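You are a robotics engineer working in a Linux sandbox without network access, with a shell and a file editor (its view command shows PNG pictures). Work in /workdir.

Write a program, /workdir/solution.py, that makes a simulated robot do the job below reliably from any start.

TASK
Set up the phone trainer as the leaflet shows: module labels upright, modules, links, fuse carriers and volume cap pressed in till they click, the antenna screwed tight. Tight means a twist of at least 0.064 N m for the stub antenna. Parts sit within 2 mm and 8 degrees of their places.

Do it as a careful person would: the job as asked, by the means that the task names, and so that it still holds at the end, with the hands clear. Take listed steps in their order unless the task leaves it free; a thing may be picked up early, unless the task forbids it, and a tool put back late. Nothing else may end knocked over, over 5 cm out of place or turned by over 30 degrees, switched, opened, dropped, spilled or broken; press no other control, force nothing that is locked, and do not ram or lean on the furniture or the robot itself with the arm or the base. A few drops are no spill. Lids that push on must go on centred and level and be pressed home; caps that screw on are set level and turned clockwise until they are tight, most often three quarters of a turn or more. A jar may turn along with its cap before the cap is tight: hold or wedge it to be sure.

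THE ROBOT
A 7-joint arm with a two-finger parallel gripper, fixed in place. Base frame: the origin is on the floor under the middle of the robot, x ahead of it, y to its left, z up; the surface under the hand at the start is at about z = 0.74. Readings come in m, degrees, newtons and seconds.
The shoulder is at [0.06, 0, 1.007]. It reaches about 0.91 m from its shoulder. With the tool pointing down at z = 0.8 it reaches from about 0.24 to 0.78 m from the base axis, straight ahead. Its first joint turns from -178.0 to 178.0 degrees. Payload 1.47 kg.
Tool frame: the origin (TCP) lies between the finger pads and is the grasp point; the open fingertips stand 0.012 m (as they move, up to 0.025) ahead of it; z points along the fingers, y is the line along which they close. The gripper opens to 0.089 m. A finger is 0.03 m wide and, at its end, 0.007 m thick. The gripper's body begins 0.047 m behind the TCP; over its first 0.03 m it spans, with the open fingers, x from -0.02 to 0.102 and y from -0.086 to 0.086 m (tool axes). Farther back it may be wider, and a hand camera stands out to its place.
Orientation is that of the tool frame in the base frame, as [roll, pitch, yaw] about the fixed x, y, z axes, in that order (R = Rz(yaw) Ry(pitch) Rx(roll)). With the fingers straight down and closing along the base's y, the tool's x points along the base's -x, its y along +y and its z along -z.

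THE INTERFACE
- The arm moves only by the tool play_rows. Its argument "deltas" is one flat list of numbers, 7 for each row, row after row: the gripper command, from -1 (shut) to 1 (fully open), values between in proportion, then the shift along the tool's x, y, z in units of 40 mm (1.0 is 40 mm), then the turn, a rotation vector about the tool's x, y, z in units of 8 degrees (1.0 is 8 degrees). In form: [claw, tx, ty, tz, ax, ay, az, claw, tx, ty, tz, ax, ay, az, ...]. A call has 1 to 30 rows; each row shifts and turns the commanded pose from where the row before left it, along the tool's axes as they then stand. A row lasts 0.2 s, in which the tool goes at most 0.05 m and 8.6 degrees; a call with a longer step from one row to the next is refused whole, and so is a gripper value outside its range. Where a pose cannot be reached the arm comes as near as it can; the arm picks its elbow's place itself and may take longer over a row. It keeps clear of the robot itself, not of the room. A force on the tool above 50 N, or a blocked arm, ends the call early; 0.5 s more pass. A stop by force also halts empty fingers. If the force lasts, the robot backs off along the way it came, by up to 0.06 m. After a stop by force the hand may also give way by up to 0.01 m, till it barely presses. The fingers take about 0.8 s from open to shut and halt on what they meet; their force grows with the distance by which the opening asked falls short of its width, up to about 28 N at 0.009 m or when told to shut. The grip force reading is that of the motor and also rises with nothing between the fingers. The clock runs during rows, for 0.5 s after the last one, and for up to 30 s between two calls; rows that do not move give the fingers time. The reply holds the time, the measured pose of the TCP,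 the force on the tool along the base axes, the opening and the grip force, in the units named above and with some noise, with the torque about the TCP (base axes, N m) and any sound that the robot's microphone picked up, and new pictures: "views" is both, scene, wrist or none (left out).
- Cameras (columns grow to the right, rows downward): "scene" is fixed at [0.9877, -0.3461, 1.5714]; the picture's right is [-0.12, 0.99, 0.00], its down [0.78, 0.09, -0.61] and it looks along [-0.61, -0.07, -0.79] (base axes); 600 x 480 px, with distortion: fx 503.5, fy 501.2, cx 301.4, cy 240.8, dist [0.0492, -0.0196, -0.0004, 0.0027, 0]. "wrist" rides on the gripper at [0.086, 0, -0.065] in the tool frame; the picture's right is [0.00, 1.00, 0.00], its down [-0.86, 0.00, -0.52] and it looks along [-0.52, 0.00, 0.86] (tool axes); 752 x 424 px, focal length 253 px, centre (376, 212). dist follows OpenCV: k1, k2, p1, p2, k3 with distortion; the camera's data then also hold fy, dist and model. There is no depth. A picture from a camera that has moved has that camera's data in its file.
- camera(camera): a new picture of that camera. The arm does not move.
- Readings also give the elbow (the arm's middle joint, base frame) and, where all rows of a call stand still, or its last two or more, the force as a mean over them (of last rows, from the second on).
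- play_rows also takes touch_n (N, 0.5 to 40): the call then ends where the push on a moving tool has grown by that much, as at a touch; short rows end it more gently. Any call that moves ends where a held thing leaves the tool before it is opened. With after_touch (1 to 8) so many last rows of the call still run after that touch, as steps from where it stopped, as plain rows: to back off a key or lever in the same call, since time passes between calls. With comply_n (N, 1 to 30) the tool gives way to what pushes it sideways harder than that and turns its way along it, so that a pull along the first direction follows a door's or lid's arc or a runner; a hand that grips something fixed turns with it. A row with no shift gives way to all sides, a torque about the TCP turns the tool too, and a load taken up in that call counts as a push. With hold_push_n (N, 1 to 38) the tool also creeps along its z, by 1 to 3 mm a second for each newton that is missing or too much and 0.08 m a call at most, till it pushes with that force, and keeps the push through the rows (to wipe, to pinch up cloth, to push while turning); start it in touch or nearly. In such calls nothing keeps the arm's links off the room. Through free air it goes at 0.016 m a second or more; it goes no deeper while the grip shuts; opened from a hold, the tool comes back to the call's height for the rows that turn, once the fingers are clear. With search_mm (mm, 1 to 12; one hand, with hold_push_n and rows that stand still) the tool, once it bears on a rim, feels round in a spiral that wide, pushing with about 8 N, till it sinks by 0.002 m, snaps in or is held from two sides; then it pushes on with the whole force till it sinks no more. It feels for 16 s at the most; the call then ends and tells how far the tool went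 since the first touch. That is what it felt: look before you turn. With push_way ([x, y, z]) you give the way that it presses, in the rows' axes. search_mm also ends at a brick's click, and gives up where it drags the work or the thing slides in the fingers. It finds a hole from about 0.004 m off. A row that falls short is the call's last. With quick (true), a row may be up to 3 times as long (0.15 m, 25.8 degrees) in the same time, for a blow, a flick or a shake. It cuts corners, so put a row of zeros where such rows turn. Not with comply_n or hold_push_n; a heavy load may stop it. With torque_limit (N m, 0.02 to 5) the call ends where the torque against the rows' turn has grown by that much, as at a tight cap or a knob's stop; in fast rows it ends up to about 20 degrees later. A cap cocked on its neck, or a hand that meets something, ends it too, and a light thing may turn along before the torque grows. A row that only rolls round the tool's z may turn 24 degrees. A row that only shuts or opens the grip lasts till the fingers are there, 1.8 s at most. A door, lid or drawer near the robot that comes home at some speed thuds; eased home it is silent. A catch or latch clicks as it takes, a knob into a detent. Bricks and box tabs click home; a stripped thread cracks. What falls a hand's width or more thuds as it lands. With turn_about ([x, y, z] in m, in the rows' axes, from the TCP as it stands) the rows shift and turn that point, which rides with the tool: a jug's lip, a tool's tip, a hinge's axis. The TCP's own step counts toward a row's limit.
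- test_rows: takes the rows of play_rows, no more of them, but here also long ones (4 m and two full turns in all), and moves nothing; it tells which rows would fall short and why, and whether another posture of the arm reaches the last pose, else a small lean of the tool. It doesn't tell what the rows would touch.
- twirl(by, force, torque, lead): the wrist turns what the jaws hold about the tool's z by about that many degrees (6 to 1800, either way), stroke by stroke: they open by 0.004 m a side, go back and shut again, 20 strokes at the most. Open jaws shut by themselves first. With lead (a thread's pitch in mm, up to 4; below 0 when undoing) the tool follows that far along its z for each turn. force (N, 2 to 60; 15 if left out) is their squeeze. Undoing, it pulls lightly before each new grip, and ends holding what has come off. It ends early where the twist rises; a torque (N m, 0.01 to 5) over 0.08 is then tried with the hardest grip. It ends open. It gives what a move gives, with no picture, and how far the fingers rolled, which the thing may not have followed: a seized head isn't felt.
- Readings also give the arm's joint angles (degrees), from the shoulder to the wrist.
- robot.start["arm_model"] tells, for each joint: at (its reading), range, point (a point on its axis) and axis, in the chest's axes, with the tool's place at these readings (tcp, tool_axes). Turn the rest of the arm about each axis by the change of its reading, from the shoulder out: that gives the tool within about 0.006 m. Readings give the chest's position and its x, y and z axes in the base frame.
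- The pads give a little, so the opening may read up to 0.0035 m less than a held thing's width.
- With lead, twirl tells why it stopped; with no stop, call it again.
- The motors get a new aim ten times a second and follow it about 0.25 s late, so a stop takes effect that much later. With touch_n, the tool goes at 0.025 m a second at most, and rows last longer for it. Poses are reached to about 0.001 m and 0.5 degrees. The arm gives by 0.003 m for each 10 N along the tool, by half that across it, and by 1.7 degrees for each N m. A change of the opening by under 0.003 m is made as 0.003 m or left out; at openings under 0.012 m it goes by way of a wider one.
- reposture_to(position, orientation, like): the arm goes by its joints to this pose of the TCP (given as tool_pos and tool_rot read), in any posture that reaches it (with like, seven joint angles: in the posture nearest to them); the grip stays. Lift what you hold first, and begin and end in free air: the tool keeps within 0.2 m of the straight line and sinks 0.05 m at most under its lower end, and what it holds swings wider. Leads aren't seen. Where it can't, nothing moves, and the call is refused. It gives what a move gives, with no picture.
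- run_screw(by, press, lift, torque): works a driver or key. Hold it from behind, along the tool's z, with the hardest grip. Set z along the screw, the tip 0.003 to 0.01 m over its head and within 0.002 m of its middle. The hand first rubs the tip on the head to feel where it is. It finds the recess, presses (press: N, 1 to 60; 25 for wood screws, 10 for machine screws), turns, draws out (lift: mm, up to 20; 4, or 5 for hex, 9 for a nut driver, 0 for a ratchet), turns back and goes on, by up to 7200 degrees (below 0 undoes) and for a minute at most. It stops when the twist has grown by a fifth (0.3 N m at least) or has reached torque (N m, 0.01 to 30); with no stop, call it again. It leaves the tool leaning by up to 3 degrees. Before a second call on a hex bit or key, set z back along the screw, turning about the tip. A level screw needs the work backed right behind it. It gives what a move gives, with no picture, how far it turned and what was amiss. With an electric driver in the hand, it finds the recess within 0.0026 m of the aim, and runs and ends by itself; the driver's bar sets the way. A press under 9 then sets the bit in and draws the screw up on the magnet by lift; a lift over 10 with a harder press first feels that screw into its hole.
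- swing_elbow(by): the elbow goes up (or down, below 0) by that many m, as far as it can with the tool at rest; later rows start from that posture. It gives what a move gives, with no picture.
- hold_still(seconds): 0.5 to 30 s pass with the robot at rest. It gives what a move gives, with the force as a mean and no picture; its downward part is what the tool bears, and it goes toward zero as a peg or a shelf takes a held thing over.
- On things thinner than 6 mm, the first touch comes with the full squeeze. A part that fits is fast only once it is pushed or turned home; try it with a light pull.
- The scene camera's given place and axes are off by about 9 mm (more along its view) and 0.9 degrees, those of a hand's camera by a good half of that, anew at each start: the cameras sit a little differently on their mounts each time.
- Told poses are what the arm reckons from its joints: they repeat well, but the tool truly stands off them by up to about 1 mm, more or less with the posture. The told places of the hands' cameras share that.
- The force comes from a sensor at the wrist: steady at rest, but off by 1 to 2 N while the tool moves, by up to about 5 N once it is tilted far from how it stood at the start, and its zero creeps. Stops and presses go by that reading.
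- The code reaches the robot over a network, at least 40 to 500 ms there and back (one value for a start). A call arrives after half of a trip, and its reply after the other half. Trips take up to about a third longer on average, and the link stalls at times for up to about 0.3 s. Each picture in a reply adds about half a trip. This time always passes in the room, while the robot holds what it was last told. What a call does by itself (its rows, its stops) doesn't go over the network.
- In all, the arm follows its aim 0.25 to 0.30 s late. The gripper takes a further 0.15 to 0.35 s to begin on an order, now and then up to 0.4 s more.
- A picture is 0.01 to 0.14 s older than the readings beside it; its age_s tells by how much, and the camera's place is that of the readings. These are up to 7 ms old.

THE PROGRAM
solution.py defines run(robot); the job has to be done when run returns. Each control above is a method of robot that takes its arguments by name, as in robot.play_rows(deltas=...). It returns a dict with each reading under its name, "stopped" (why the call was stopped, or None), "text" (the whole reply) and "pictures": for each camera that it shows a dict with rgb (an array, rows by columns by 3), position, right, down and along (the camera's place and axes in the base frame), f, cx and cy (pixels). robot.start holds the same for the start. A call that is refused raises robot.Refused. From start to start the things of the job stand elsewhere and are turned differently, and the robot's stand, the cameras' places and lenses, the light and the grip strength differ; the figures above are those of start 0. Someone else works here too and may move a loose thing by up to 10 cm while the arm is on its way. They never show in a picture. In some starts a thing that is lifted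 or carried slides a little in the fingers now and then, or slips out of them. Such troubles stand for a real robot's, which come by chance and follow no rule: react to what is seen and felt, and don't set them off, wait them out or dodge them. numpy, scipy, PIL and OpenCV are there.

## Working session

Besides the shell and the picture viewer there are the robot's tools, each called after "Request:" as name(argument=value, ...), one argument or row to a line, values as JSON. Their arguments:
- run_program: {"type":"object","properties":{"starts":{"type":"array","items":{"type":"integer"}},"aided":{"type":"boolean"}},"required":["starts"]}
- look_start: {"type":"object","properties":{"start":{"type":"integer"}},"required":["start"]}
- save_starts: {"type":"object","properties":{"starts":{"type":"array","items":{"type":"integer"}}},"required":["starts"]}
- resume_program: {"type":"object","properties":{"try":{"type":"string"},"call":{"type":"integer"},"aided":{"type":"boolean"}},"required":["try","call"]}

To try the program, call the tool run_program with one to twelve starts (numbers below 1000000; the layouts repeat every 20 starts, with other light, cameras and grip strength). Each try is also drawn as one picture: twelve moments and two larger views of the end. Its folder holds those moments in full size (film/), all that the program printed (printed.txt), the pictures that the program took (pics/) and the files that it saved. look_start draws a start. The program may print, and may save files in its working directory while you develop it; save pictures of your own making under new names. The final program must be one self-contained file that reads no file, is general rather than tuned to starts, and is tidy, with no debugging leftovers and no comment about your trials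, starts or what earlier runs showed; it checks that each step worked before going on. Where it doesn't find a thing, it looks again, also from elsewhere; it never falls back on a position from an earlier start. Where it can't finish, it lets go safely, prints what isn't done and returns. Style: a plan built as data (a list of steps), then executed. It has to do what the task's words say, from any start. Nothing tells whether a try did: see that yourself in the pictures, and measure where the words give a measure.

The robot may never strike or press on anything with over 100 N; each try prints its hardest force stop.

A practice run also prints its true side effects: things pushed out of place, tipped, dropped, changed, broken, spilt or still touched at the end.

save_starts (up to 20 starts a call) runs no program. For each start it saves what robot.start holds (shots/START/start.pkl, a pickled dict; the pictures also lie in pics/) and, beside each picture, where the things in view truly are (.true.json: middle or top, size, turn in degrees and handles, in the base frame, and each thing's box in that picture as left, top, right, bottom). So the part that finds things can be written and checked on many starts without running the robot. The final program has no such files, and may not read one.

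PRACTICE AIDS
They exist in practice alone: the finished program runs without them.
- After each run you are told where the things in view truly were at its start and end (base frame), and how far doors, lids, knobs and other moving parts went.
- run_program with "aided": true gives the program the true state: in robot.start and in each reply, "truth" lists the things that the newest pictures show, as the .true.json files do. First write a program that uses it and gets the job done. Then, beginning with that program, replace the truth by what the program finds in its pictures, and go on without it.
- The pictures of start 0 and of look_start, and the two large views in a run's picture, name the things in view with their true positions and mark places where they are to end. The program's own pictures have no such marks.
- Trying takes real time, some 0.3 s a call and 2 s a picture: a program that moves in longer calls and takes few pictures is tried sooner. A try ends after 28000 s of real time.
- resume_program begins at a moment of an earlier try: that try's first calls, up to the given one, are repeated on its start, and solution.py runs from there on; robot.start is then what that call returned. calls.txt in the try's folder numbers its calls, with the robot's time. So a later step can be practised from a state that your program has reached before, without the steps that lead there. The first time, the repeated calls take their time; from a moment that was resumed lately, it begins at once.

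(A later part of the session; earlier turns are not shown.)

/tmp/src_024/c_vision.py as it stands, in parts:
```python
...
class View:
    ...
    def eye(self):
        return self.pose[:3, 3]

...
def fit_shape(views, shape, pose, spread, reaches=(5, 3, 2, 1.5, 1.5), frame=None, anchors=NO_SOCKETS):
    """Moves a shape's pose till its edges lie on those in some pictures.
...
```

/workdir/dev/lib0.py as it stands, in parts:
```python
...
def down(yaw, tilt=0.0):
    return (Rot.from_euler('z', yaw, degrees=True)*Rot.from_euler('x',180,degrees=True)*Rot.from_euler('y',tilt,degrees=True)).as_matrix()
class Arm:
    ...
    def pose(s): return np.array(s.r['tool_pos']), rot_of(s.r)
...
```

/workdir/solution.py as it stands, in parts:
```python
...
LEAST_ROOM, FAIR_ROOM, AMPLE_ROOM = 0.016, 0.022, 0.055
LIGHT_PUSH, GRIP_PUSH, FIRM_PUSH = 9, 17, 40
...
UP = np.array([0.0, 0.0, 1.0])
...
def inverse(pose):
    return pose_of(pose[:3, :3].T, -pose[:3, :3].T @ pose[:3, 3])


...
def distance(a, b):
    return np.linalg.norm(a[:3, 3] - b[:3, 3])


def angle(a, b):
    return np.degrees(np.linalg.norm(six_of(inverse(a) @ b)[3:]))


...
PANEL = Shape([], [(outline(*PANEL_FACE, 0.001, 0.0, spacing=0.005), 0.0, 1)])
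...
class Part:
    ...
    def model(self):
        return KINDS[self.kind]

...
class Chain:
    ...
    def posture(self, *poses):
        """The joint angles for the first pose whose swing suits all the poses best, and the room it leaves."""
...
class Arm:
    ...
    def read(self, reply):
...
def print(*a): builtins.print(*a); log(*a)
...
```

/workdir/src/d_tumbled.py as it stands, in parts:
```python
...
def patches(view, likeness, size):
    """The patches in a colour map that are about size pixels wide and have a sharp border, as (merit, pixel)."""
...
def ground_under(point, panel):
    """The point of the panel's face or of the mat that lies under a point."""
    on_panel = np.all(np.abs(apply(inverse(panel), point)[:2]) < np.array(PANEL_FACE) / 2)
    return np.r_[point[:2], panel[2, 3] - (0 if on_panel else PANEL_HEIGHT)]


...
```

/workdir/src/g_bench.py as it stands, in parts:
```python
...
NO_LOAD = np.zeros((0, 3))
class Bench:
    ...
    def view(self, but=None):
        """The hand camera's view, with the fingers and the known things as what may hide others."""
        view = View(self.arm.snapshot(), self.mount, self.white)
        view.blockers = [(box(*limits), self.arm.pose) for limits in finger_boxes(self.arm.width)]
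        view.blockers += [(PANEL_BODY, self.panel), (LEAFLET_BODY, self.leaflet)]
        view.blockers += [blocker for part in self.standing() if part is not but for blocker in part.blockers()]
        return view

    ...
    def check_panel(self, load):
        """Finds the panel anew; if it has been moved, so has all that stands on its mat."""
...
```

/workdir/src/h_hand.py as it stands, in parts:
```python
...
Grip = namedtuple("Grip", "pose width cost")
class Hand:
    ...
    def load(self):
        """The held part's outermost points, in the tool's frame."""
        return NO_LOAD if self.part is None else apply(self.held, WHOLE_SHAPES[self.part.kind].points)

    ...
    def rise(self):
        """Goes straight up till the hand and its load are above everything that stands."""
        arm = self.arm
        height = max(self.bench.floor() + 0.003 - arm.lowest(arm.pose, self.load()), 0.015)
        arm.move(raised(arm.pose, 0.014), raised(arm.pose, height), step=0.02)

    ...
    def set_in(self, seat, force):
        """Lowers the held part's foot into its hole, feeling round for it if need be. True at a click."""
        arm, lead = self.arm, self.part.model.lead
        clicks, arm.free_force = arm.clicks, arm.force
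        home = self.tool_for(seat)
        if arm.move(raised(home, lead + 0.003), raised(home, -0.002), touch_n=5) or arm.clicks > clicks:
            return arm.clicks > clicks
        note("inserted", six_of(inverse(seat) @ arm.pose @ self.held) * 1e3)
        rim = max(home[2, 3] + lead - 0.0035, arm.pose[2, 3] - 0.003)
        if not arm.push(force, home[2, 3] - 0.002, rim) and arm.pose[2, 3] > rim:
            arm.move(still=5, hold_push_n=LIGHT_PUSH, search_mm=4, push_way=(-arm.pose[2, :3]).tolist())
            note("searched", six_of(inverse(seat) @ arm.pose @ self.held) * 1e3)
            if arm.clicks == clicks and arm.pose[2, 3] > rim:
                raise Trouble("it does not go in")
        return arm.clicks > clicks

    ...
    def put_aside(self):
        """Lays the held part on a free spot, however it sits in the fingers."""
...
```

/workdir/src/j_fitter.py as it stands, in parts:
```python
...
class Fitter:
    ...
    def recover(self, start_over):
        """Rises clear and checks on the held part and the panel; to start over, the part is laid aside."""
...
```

```bash
cd /workdir; cat src/i_righter.py src/j_fitter.py
```

```text
# ---------------------------------------------------------------- standing a fallen part up

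LEANS = (0, 15, -15, 30, -30, 38, -38, 45, -45, 52, 60)
PLAY = 0.0045

# One move with a fallen part: its grip, and the pose in which it is put down (None: any).
Move = namedtuple("Move", "grip pose")


def lying_grips(part, ground):
    """Ways to take a part as it lies, with the hand above a height."""
    model, pose = part.model, part.pose
    spine = np.linspace(0, model.top, 22)[:, None] * UP
    for axis, width in enumerate((*model.sides, model.top + model.foot)[:3 if model.foot else 2]):
        if abs(pose[2, axis]) > 0.55:
            continue
        down = unit(pose[:3, axis] * pose[2, axis] - UP)
        middle = apply(pose, (model.top - model.foot * (axis == 2)) / 2 * UP)
        corners, tip = corners_of(hand_boxes(width)), fingertip(width)
        for side, lean, slide, back in itertools.product((1, -1), LEANS, (0, -0.006, 0.006), (0, 0.005)):
            across = side * pose[:3, axis]
            frame = pose_of(np.c_[np.cross(across, down), across, down], middle)
            tool = frame @ shift(slide, 0, 0) @ turn("y", lean) @ shift(0, 0, 0.009 - tip)
            sunk = max(ground + 0.002 - apply(tool, corners)[:, 2].min(), 0)
            tool = shift(*(sunk / down[2] - back) * down) @ tool
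            x, _, z = apply(inverse(tool) @ pose, spine).T
            covered = np.mean((np.abs(x) < 0.0145) & (z < tip - 0.0005)) * model.top
            if covered > 0.0045 and (axis < 2 or not slide):
                yield Grip(inverse(pose) @ tool, width, 0.02 * lean ** 2 - 2000 * min(covered, 0.012) + 20 * (axis == 2))


def rough_grips(part, panel):
    """Ways to take a part from above across its whole outline, for where its faces cannot be reached."""
    model, shape = part.model, WHOLE_SHAPES[part.kind]
    points = apply(part.pose, np.vstack([np.vstack(np.linspace(*rims, 12)) for rims in (*shape.solids, *shape.pins)]))
    lowest = max(ground_under(part.middle, panel)[2] + 0.002, points[:, 2].min())
    highest = max(points[:, 2].max() - 0.005 if model.repeat else part.middle[2] - 0.003, lowest)
    yaws, slides = yaw_of(panel) + np.arange(0, 360, 15), np.arange(-0.015, 0.016, 0.0015)
    for height, yaw, slide in itertools.product(np.linspace(lowest, highest, 5), yaws, slides):
        tool = hand_pose(*part.middle[:2], height + fingertip(min(model.sides)), yaw, 0) @ shift(slide, 0, 0)
        x, y, _ = apply(inverse(tool), points[points[:, 2] > height - 0.002]).T
        outer, pinched = y[np.abs(x) < 0.018], y[np.abs(x) < 0.012]
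        if len(pinched) and np.ptp(pinched) > max(0.75 * np.ptp(outer), EMPTY_WIDTH):
            tool = tool @ shift(0, (outer.min() + outer.max()) / 2, 0)
            yield Grip(inverse(part.pose) @ tool, np.ptp(outer), height + abs(slide) + 0.2 * np.ptp(outer))


class Righter:
    """Brings a fallen part upright into a nest or onto the mat, laying it down on the way where one move won't do.

    It repeats neither a grip that has failed nor a pose in which the part has been laid.
    """

    def __init__(self, hand):
        self.hand, self.bench, self.arm = hand, hand.bench, hand.arm
        self.known, self.failed, self.laid = {}, [], []

    def options(self, part, slack):
        """Pairs of a grip and a rest whose tilt is at most slack more than the part's, the best first."""
        options = []
        for grip in lying_grips(part, ground_under(part.middle, self.bench.panel)[2]):
            corners = corners_of(hand_boxes(grip.width))
            for rest in rests_of(part.kind):
                tool, upright = rest @ grip.pose, tilt_of(rest) < 1
                change = np.degrees(np.arccos(np.clip(rest[2, :3] @ part.pose[2, :3], -1, 1)))
                if abs(tool[2, 1]) > 0.1 or tool[2, 2] > -0.4 or tilt_of(rest) > tilt_of(part.pose) + slack:
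                    continue
                pose = rested(part.kind, rest, np.zeros(3))
                drop = max(0.002 - apply(pose @ grip.pose, corners)[:, 2].min(), 0)
                if drop < (0.0005 if upright and part.model.foot else 0.006) and change < (55 if part.propped else 100):
                    lean = 180 - tilt_of(tool)
                    cost = 100 * (not upright) + tilt_of(rest) + grip.cost + 0.02 * lean ** 2 + 4000 * drop
                    options.append((cost, grip, raised(pose, drop)))
        return [option[1:] for option in sorted(options, key=lambda option: option[0])]

    def places(self, part, rest):
        """The poses in which a part may be put down in a rest (its pose on a level top)."""
        if tilt_of(rest) < 1 and part.model.foot:
            return self.bench.stands_for(part.kind)
        poses = [spot @ turn("z", yaw) @ rest for spot in self.bench.free_spots() for yaw in range(0, 360, 45)]
        return [pose for pose in poses if not any(np.allclose(pose[:, 2:], old[:, 2:], atol=0.02) for old in self.laid)]

    def fits(self, part, pose, grip, gap):
        key = tuple((pose @ grip.pose).round(4).ravel())
            openings = (grip.width, grip.width + 2 * PLAY)
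            self.known[key] = self.hand.room(part, pose @ grip.pose, openings, gap) >= FAIR_ROOM

    def untried(self, tool):
        return not any(distance(tool, other) < 0.004 and angle(tool, other) < 10 for other in self.failed)

    def plan(self, part, slack=50):
        """The first of the moves that bring a part upright, or None."""
        for grip, rest in self.options(part, slack):
            if self.untried(part.pose @ grip.pose) and self.fits(part, part.pose, grip, 0.001):
                for pose in self.places(part, rest):
                    if self.fits(part, pose, grip, 0.002) and (tilt_of(pose) < 1 or self.leads_on(part, pose)):
                        return Move(grip, pose)
        return None

    def leads_on(self, part, pose):
        """Whether a part that is laid down in a pose can be brought upright from there."""
        lying = Part(part.kind, part.colour, pose)
        lying.pose = rested(part.kind, pose, ground_under(lying.middle, self.bench.panel))
        key = tuple(lying.pose.round(3).ravel())
            self.known[key] = self.plan(lying, -20) is not None

    def plan_rough(self, part):
        """A move that only gets a part out of a tight place, with nothing else between the fingers."""
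        for grip in sorted(rough_grips(part, self.bench.panel), key=lambda grip: grip.cost):
            tool, openings = part.pose @ grip.pose, np.linspace(min(part.model.sides), grip.width + 2 * PLAY, 5)
            if self.untried(tool) and self.hand.room(part, tool, openings, 0.001) >= FAIR_ROOM:
                return Move(grip, None)
        raise Trouble("it lies where the hand cannot take it")

    def take(self, part, grip):
        """Grips a part as it lies and lifts it. True if it is held by the faces that the grip meant."""
        hand, arm, tool = self.hand, self.arm, part.pose @ grip.pose
        self.failed.append(tool)
        hand.hover(tool, part.points[:, 2].max() + 0.015)
        arm.set_opening(grip.width + 2 * PLAY)
        if not arm.move(shift(*0.03 * unit(UP - tool[:3, 1] * tool[2, 1])) @ tool, tool, still=1, touch_n=5):
            raise Trouble("the fingers met something on the way down")
        squarely = hand.close_on(part, grip)
        if not arm.move(raised(arm.pose, 0.02), touch_n=10):
            hand.release(astray=True)
            raise Trouble("it is caught on something")
        hand.rise()
        self.failed.pop()
        return squarely

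    def move(self, part):
        """Takes a part and puts it down upright, or a step nearer to that."""
        self.known = {}
        grip, pose = self.plan(part) or self.plan_rough(part)
        note("righting", tilt_of(part.pose), "lean", 180 - tilt_of(part.pose @ grip.pose), *(("rough",) if pose is None else (180 - tilt_of(pose @ grip.pose), "to", tilt_of(pose))), grip.width)
        if not self.take(part, grip) or pose is None:
            self.hand.put_aside()
        elif tilt_of(pose) < 1 and part.model.foot:
            self.hand.park(pose)
        else:
            self.laid.append(pose)
            self.hand.lay(pose @ grip.pose)
# ---------------------------------------------------------------- the steps

def grips_of(model):
    """Ways to hold an upright part, the simplest first."""
    grips = []
    costs = {360: (6, 0, 9, 12), 180: (0, 20, 4, 24), 0: (0, 6, 9, 12)}[model.repeat]
    for yaw, cost in zip((0, -90, 180, 90), costs):
        width = model.sides[yaw % 180 == 0]
        for lean in (0,) if model is KINDS["antenna"] else (0, 10, 15, 20, 25, 30, 35, 40, -15):
            slant = np.radians(abs(lean))
            depth = model.depth - 0.009 * np.cos(slant) - 0.015 * np.sin(slant)
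            pose = hand_pose(0, 0, model.top - depth, yaw, lean) @ shift(0, 0, 0.009 - fingertip(width))
            grips.append(Grip(pose, width, 0.001 * (cost + 0.4 * abs(lean))))
    return sorted(grips, key=lambda grip: grip.cost)


class Fitter:
    """Takes the plan's steps, one part after the other."""

    def __init__(self, bench):
        self.bench, self.arm, self.hand, self.righter = bench, bench.arm, Hand(bench), None

    def complete(self, step):
        """Takes a step, and takes it up again where it went wrong. True if it is done."""
        self.righter, failed_with = Righter(self.hand), None
        for attempt in range(ATTEMPTS):
            try:
                if attempt:
                    self.recover(start_over=self.hand.part is failed_with)
                    failed_with = self.hand.part
                self.do(step)
                return True
            except Trouble as trouble:
                print(f"The {step.colour} {step.kind}: {trouble}.")
        return False

    def do(self, step):
        """Does whatever the step's part needs next, till it is fast on its place."""
        bench, hand = self.bench, self.hand
        for _ in range(MOVES):
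            if bench.mounted.get(step):
                return
            if step in bench.mounted:
                self.fasten(step)
            elif hand.part is None and hand.astray is not None:
                self.retrieve(step)
            elif hand.part is None:
                self.pick(*self.choose(step))
            elif hand.suits(bench.seat(step)) and (step.finish != "screw" or self.held_on_axis()):
                self.insert(step)
            else:
                self.set_down(step)
        raise Trouble("it does not get to its place")

    def recover(self, start_over):
        """Rises clear and checks on the held part and the panel; to start over, the part is laid aside."""
        arm, hand = self.arm, self.hand
        arm.move(still=3)
        note("recover", arm.width, start_over)
        if hand.part is not None and arm.width < EMPTY_WIDTH:
            hand.release(astray=True)
        hand.rise()
        self.bench.check_panel(hand.load())
        if hand.part is not None and start_over:
            hand.put_aside()

    def retrieve(self, step):
        """Finds the step's part where it has fallen or was laid down and, unless it stands well, moves it."""
        bench, hand = self.bench, self.hand
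        part = bench.find_fallen(step.kind, step.colour, hand.astray)
        off = inverse(bench.seat(step)) @ self.aligned(part, part.pose)
        hand.astray = None
        if angle(off, np.eye(4)) < 12 and np.hypot(*off[:2, 3]) < 0.003 and off[2, 3] < 0.008:
            bench.mounted[step] = False
        elif bench.stands_firm(part):
            bench.add_loose(part)
        else:
            hand.astray = part.middle
            self.righter.move(part)

    def set_down(self, step):
        """Puts the held part where it can be taken anew, in a grip that suits its place."""
        hand = self.hand
        stand = next(filter(hand.suits, self.stands_toward(hand.part, self.bench.seat(step))), None)
        if stand is None:
            hand.put_aside()
        else:
            hand.park(stand)

    def held_on_axis(self):
        """Whether the held part stands along the tool's axis, so that the wrist can spin it."""
        held = self.hand.held
        return np.hypot(*held[:2, 3]) < 0.003 and tilt_of(held) > 175

    def choose(self, step):
        """A loose part for a step, and a grip for it; the hand looks further afield till it has one."""
        bench, target = self.bench, self.bench.seat(step)
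        for looks in [[]] + SURVEYS:
            bench.survey(looks)
            parts = [part for part in bench.loose if (part.kind, part.colour) == (step.kind, step.colour)]
            for part in sorted(parts, key=lambda part: (part.trust < 0.6, not part.seen_close, distance(part.pose, bench.panel))):
                places = itertools.chain([target], self.stands_toward(part, target))
                grip = next(filter(None, (self.plan_grip(part, place) for place in places)), None)
                if grip:
                    return part, grip
        self.hand.astray = bench.panel[:3, 3]
        raise Trouble("none stands within reach")

    def aligned(self, part, pose):
        """Of the poses in which an upright part looks the same, the one turned most like the panel."""
        off = (yaw_of(self.bench.panel) - yaw_of(pose) + 180) % 360 - 180
        repeat = part.model.repeat
        return pose @ turn("z", 0 if repeat == 360 else repeat * round(off / repeat) if repeat else off)

    def plan_grip(self, part, target):
        """The best grip that suits both where a part stands and its target, or None."""
        part.pose = self.aligned(part, part.pose)
        best, best_merit = None, -np.inf
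        for grip in grips_of(part.model):
            if AMPLE_ROOM - grip.cost <= best_merit:
                break
            openings = (grip.width, grip.width + 2 * CLEARANCE)
            room = self.hand.room(part, part.pose @ grip.pose, openings)
            if room >= FAIR_ROOM:
                room = min(room, self.hand.room(part, target @ grip.pose, openings), AMPLE_ROOM)
            if room >= FAIR_ROOM and room - grip.cost > best_merit:
                best, best_merit = grip, room - grip.cost
        return best

    def stands_toward(self, part, target):
        """The free stands from which a part can be taken anew for its target."""
        return (stand for stand in self.bench.stands_for(part.kind)
                if self.plan_grip(Part(part.kind, part.colour, stand), target))

    def sight(self, part):
        """Measures a standing part anew; False if it is gone or is not as it seemed."""
        view = self.bench.view(but=part)
        found = find_parts(view, self.bench.ground(part.pose[:3, 3]), (0.012, 0.012), [part.kind])
        found.append(settle(view, part.kind, part.pose))
        found = [seen for seen in found if seen and seen.plausible]
        note("sight", *(f"{p.colour} {p.kind} {(inverse(part.pose) @ p.pose)[:3, 3] * 1e3} {p.support:.2f}" for p in found))
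        if not found:
            self.bench.loose.remove(part)
            self.hand.astray = part.middle if part.seen_close else None
            return False
        seen = max(found, key=lambda seen: seen.support)
        pose = self.aligned(seen, seen.pose)
        same = (seen.kind, seen.colour) == (part.kind, part.colour) and angle(pose, part.pose) < 15
        part.kind, part.colour, part.pose, part.seen_close = seen.kind, seen.colour, pose, True
        return same

    def pick(self, part, grip):
        """Grips a standing part and lifts it out of its nest."""
        bench, arm, hand = self.bench, self.arm, self.hand
        hand.hover(part.pose @ grip.pose)
        arm.set_opening(grip.width + 2 * CLEARANCE, look=True)
        if not self.sight(part):
            raise Trouble("it does not stand as it was seen")
        tool = level(part.pose[:3, 3], yaw_of(part.pose)) @ grip.pose
        if not arm.move(raised(tool, 0.025), tool, still=1, look=True, touch_n=6):
            raise Trouble("the fingers met something on the way down")
        pose, support = fit_standing(bench.view(but=part), part.model, part.pose)
        note("around", ((inverse(part.pose) @ pose)[:3, 3] * 1e3, support), (inverse(tool) @ arm.pose)[:3, 3] * 1e3)
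        if support < 0.4 or distance(pose, part.pose) > 0.003:
            raise Trouble("it is not between the fingers")
        part.pose = pose
        if not hand.close_on(part, grip):
            hand.release(astray=True)
            raise Trouble("it does not stand squarely in the fingers")
        if part.model.foot:
            bench.nests.append((part.kind, level(pose[:3, 3], yaw_of(pose))))
        hand.rise()

    def aim_at(self, step):
        """Looks at the held part and the panel; gives the part's seat as seen from here."""
        view = self.bench.view()
        self.hand.track_held(view)
        panel = self.bench.track_panel(view)
        if panel is None:
            raise Trouble("the panel is not where it was")
        return self.bench.seat(step, panel)

    def insert(self, step):
        """Sets the held part onto its place and pushes it as far as the grip allows."""
        bench, hand = self.bench, self.hand
        hand.hover(hand.tool_for(bench.seat(step)))
        hand.approach(self.aim_at(step))
        seat = self.aim_at(step)
        if step.finish == "screw":
            return self.set_on_thread(step, seat)
        bench.mounted[step] = hand.set_in(seat, GRIP_PUSH)
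        note("home", step.kind, bench.mounted[step], six_of(inverse(seat) @ self.arm.pose @ hand.held) * 1e3)
        hand.release()
        hand.rise()

    def set_on_thread(self, step, seat):
        """Lowers the held part over its stud, till it meets the thread."""
        arm, home, lead = self.arm, self.hand.tool_for(seat), KINDS[step.kind].lead
        if not self.held_on_axis():
            raise Trouble("it has slid off the tool's axis")
        start = home[2, 3] + lead + 0.0015
        arm.move(raised(home, lead + 0.003), home, touch_n=4)
        note("inserted", six_of(inverse(seat) @ arm.pose @ self.hand.held) * 1e3)
        if arm.pose[2, 3] > start:
            arm.move(still=5, hold_push_n=4, search_mm=4)
        if arm.pose[2, 3] > start:
            raise Trouble("it does not go over its stud")
        self.bench.mounted[step] = False

    def fasten(self, step):
        """Makes a part fast that stands on its place; if that fails, it has to be looked at anew."""
        bench = self.bench
        bench.mounted[step] = {"press": self.press, "screw": self.screw}[step.finish](step)
        self.hand.rise()
        if not bench.mounted[step]:
            del bench.mounted[step]
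            self.hand.astray = bench.seat(step)[:3, 3]
            raise Trouble("it is not fast")

    def reach_over(self, step, tip):
        """Brings the hand over a step's place; gives the pose in which its shut fingers end at a height over the seat."""
        chain, seat = self.arm.chain, self.bench.seat(step)
        tools = [seat @ hand_pose(0, 0, tip + fingertip(0), yaw, 0) for yaw in (0, 90, 180, 270)]
        tool = max(tools, key=lambda tool: min(chain.posture(tool)[1], AMPLE_ROOM) - 0.0002 * angle(tool, self.arm.pose))
        self.bench.go(raised(tool, 0.03), tool)
        return tool

    def press(self, step):
        """Pushes a part home with the fingertips. True if it clicks or already bears on the panel."""
        arm, tool = self.arm, self.reach_over(step, KINDS[step.kind].top)
        clicks, arm.opening = arm.clicks, 0.0
        arm.move(raised(tool, 0.018), still=4)
        arm.free_force = arm.force
        arm.move(raised(tool, -0.002), touch_n=4)
        clicked = arm.clicks > clicks or arm.push(FIRM_PUSH, tool[2, 3] - 0.003)
        note("pressed", clicked, (inverse(tool) @ arm.pose)[:3, 3] * 1e3)
        return clicked or abs(arm.pose[2, 3] - tool[2, 3]) < 0.0008

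    def screw(self, step):
        """Turns a part down its thread. True if it is tight."""
        arm, hand, model = self.arm, self.hand, KINDS[step.kind]
        if hand.part is None:
            tool = self.reach_over(step, model.top + model.lead / 2 - model.depth)
            hand.gape = model.sides[0] + 2 * CLEARANCE
            arm.set_opening(hand.gape)
            if not arm.move(tool, touch_n=5):
                raise Trouble("the fingers met something on the way down")
        try:
            for _ in range(4):
                arm.read(self.bench.robot.twirl(by=720, force=20, torque=AIMED_TWIST, lead=0.7))
                if "rose to the torque" in arm.text:
                    break
            return self.resists(1.2 * TIGHT_TWIST)
        finally:
            hand.release()

    def resists(self, twist):
        """Grips what stands between the fingers and turns it clockwise a little; True once it takes a twist."""
        arm = self.arm
        arm.set_opening(0.0)
        arm.move(still=5)
        rest = arm.moment
        for _ in range(6):
            arm.move(arm.aim @ turn("z", 2), still=3, loaded=True)
            note("twist", arm.moment - rest, yaw_of(arm.pose))
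            if abs(arm.moment - rest)[2] > twist:
                return True
        return False

    def stand_clear(self):
        """Lays down what the fingers still hold and lifts the hand away from the work."""
        self.recover(start_over=True)


def run(robot):
    bench = Bench(robot)
    fitter = Fitter(bench)
    try:
        bench.open_up()
        for step in PLAN:
            if not fitter.complete(step):
                break
        fitter.stand_clear()
    except Trouble as trouble:
        print(f"Stopped: {trouble}.")
    for step in PLAN:
        if not bench.mounted.get(step):
            print(f"Not done: the {step.colour} {step.kind} of step {step.number}.")
```

```bash
cd /workdir; cp -r src /tmp/src_025
cat > final.sh <<'EOF'
#!/bin/bash
cd /workdir
python - <<'P'
import glob, re
parts = [open(f).read().strip("\n") for f in sorted(glob.glob("src/[a-y]_*.py"))]
text = "\n\n\n".join(parts) + "\n"
text = "".join(l for l in text.splitlines(True) if not re.match(r"\s*note\(", l))
open("solution.py", "w").write(text)
P
python -m py_compile solution.py && wc -l solution.py
EOF
chmod +x final.sh; ./final.sh; awk 'length>120 {print FILENAME": "FNR": "length}' solution.py | wc -l; grep -nE '.{121,}' src/[a-y]_*.py | grep -v 'note('; python -m pyflakes solution.py 2>&1 | head; python -m pycodestyle --version; ls runs | tail -8
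```

```text
1866 solution.py
13
src/c_vision.py:91:    strength = np.where(signs[:, None] == 0, np.sqrt((change ** 2).mean(2) + tint ** 2), signs[:, None] * change.mean(2))
src/d_tumbled.py:94:            middles += [ground_under(place + 1.7 * self.reach * np.r_[step, 0], self.panel) + 0.012 * UP for step in steps]
src/d_tumbled.py:108:            for merit, pixel in patches(view, likeness, width * view.focal[0] / (view.eye[2] - self.panel[2, 3] + 0.03)):
src/d_tumbled.py:125:                 for yaw in yaws for tilt in range(0, 181, 30) for roll in range(0, (tilt % 180 and model.repeat) or 1, 45)]
src/f_arm.py:89:            if distance(pose, self.pose) < 0.003 and angle(pose, self.pose) < 1 and abs(joints[2] - self.joints[2]) < 10:
src/f_arm.py:126:            if self.clicks > clicks or self.stopped or height < deepest or load[2] > (LIGHT_PUSH if height > rim else limit):
src/g_bench.py:4:    """The tool pointing down. At yaw 0 it closes along y, the camera toward x; lean tips the hand away from the camera."""
src/g_bench.py:171:        panel, support = fit_shape([view], PANEL, self.panel, (0.002, 0.002, 0.0007, 0.15, 0.15, 0.5), (4, 2, 1.5), anchors=anchors)
src/h_hand.py:19:        """How freely the arm takes a pose at a part; below 0 the hand, shut or open, comes within gap of another thing."""
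src/i_righter.py:29:                yield Grip(inverse(pose) @ tool, width, 0.02 * lean ** 2 - 2000 * min(covered, 0.012) + 20 * (axis == 2))
src/j_fitter.py:101:            for part in sorted(parts, key=lambda part: (part.trust < 0.6, not part.seen_close, distance(part.pose, bench.panel))):
src/j_fitter.py:221:        """Brings the hand over a step's place; gives the pose in which its shut fingers end at a height over the seat."""
src/j_fitter.py:224:        tool = max(tools, key=lambda tool: min(chain.posture(tool)[1], AMPLE_ROOM) - 0.0002 * angle(tool, self.arm.pose))
python3.13: No module named pyflakes
024_start10
024_start15
024_start3
024_start8
025_start1
025_start11
025_start5
025_start9
python3.13: No module named pycodestyle
```

```bash
cd /workdir; python - <<'P'
def sub(f, a, b):
    p = 'src/' + f; s = open(p).read(); assert s.count(a) == 1, (f, a, s.count(a)); open(p, 'w').write(s.replace(a, b))
sub('c_vision.py', """    strength = np.where(signs[:, None] == 0, np.sqrt((change ** 2).mean(2) + tint ** 2), signs[:, None] * change.mean(2))
""", """    either_way = np.sqrt((change ** 2).mean(2) + tint ** 2)
    strength = np.where(signs[:, None] == 0, either_way, signs[:, None] * change.mean(2))
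""")
sub('d_tumbled.py', """            middles += [ground_under(place + 1.7 * self.reach * np.r_[step, 0], self.panel) + 0.012 * UP for step in steps]
""", """            spots = [place + 1.7 * self.reach * np.r_[step, 0] for step in steps]
            middles += [ground_under(spot, self.panel) + 0.012 * UP for spot in spots]
""")
sub('d_tumbled.py', """            for merit, pixel in patches(view, likeness, width * view.focal[0] / (view.eye[2] - self.panel[2, 3] + 0.03)):
""", """            size = width * view.focal[0] / (view.eye[2] - self.panel[2, 3] + 0.03)
            for merit, pixel in patches(view, likeness, size):
""")
sub('d_tumbled.py', """                 for yaw in yaws for tilt in range(0, 181, 30) for roll in range(0, (tilt % 180 and model.repeat) or 1, 45)]
""", """                 for yaw in yaws for tilt in range(0, 181, 30)
                 for roll in range(0, (tilt % 180 and model.repeat) or 1, 45)]
""")
sub('f_arm.py', """            if distance(pose, self.pose) < 0.003 and angle(pose, self.pose) < 1 and abs(joints[2] - self.joints[2]) < 10:
                continue
            if np.abs(joints - self.joints).max() < 15 and abs(joints[2] - self.joints[2]) < 10:
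""", """            same_swing = abs(joints[2] - self.joints[2]) < 10
            if same_swing and distance(pose, self.pose) < 0.003 and angle(pose, self.pose) < 1:
                continue
            if same_swing and np.abs(joints - self.joints).max() < 15:
""")
sub('f_arm.py', """            if self.clicks > clicks or self.stopped or height < deepest or load[2] > (LIGHT_PUSH if height > rim else limit):
""", """            allowed = LIGHT_PUSH if height > rim else limit
            if self.clicks > clicks or self.stopped or height < deepest or load[2] > allowed:
""")
sub('g_bench.py', '''    """The tool pointing down. At yaw 0 it closes along y, the camera toward x; lean tips the hand away from the camera."""
''', '''    """The tool pointing down.

    At yaw 0 it closes along y, with the camera toward x; lean tips the hand away from the camera.
    """
''')
sub('g_bench.py', """        panel, support = fit_shape([view], PANEL, self.panel, (0.002, 0.002, 0.0007, 0.15, 0.15, 0.5), (4, 2, 1.5), anchors=anchors)
""", """        spread = (0.002, 0.002, 0.0007, 0.15, 0.15, 0.5)
        panel, support = fit_shape([view], PANEL, self.panel, spread, (4, 2, 1.5), anchors=anchors)
""")
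sub('h_hand.py', '''"""How freely the arm takes a pose at a part; below 0 the hand, shut or open, comes within gap of another thing."""''',
    '''"""How freely the arm takes a pose at a part; below 0 the hand comes within gap of another thing."""''')
sub('h_hand.py', """            if arm.clicks == clicks and arm.pose[2, 3] > rim:
""", """            strayed = np.hypot(*(arm.pose - home)[:2, 3]) > 0.005
            if arm.clicks == clicks and (arm.pose[2, 3] > rim or strayed):
""")
sub('i_righter.py', """                yield Grip(inverse(pose) @ tool, width, 0.02 * lean ** 2 - 2000 * min(covered, 0.012) + 20 * (axis == 2))
""", """                cost = 0.02 * lean ** 2 - 2000 * min(covered, 0.012) + 20 * (axis == 2)
                yield Grip(inverse(pose) @ tool, width, cost)
""")
sub('j_fitter.py', """            for part in sorted(parts, key=lambda part: (part.trust < 0.6, not part.seen_close, distance(part.pose, bench.panel))):
""", """            parts.sort(key=lambda part: (part.trust < 0.6, not part.seen_close, distance(part.pose, bench.panel)))
            for part in parts:
""")
sub('j_fitter.py', '''        """Brings the hand over a step's place; gives the pose in which its shut fingers end at a height over the seat."""
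        chain, seat = self.arm.chain, self.bench.seat(step)
''', '''        """Brings the hand over a step's place; gives the pose in which its shut fingers end at a height there."""
        arm, seat = self.arm, self.bench.seat(step)
''')
sub('j_fitter.py', """        tool = max(tools, key=lambda tool: min(chain.posture(tool)[1], AMPLE_ROOM) - 0.0002 * angle(tool, self.arm.pose))
""", """        tool = max(tools, key=lambda tool: min(arm.chain.posture(tool)[1], AMPLE_ROOM) - 0.0002 * angle(tool, arm.pose))
""")
sub('j_fitter.py', '''        """Lays down what the fingers still hold and lifts the hand away from the work."""
        self.recover(start_over=True)
''', '''        """Lays down what the fingers still hold and lifts the hand away from the work."""
        bench, hand = self.bench, self.hand
        hand.rise()
        if hand.part is not None:
            hand.put_aside()
        bench.check_panel(NO_LOAD)
''')
sub('j_fitter.py', """            except Trouble as trouble:
                print(f"The {step.colour} {step.kind}: {trouble}.")
""", """            except (Trouble, self.bench.robot.Refused) as trouble:
                print(f"The {step.colour} {step.kind}: {trouble}.")
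""")
sub('j_fitter.py', """    except Trouble as trouble:
        print(f"Stopped: {trouble}.")
""", """    except (Trouble, robot.Refused) as trouble:
        print(f"Stopped: {trouble}.")
""")
P
./final.sh; grep -nE '.{121,}' solution.py; grep -n "note(" solution.py
python - <<'P'
import ast, re, collections
s = open('/workdir/solution.py').read(); t = ast.parse(s)
names = collections.Counter(re.findall(r'\w+', s))
for n in ast.walk(t):
    if isinstance(n, (ast.FunctionDef, ast.ClassDef)) and names[n.name] < 2: print('unused def', n.name)
for n in t.body:
    if isinstance(n, ast.Assign):
        for x in ast.walk(n.targets[0]):
            if isinstance(x, ast.Name) and names[x.id] < 2: print('unused const', x.id)
for f in ast.walk(t):
    if isinstance(f, ast.FunctionDef):
        st = {x.id for x in ast.walk(f) if isinstance(x, ast.Name) and isinstance(x.ctx, ast.Store)} | {a.arg for a in f.args.args}
        ld = {x.id for x in ast.walk(f) if isinstance(x, ast.Name) and isinstance(x.ctx, ast.Load)}
        if st - ld - {'_', 'self'}: print(f.name, st - ld - {'_', 'self'})
P
cat dev/ends.py; cat dev/summ.py; ls runs/025_start1 | head -20
```

```text
1883 solution.py
unused def run
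import sys,glob,cv2,numpy as np,os
ims=[]
for f in sorted(glob.glob('/workdir/runs/%s_*'%sys.argv[1])):
    p=sorted(glob.glob(f+'/pics/*wrist.png'),key=lambda s:int(os.path.basename(s).split('_')[0]))[-1]
    im=cv2.imread(p)[0:300,150:600].copy(); cv2.putText(im,f.split('/')[-1],(5,15),0,.5,(0,0,255),1); ims.append(im)
while len(ims)%4: ims.append(ims[0]*0)
cv2.imwrite('/workdir/dev/a.png',np.vstack([np.hstack(ims[k:k+4]) for k in range(0,len(ims),4)]))
import sys,re,glob
for f in sorted(glob.glob('/workdir/runs/%s_*'%sys.argv[1])):
    L=open(f+'/notes.txt').read().split('\n')
    tr=[l[:110] for l in L if l and not l.startswith(('#',' '))]
    tw=[l for l in L if '. twist' in l]
    stops=[l.split()[0] for l in L if l.startswith('#') and re.search('above 50|blocked',l)]
    print(f.split('/')[-1],'searches',sum('search_mm' in l for l in L),'parks',sum('. parked' in l for l in L),'left',sum('left the tool' in l for l in L),'stops',stops,'twist',re.sub(r'\s+',' ',tw[-1])[9:34] if tw else None,tr)
calls.txt
film
film.png
log.pkl
notes.txt
pics
printed.txt
solution.py
states.pkl
```

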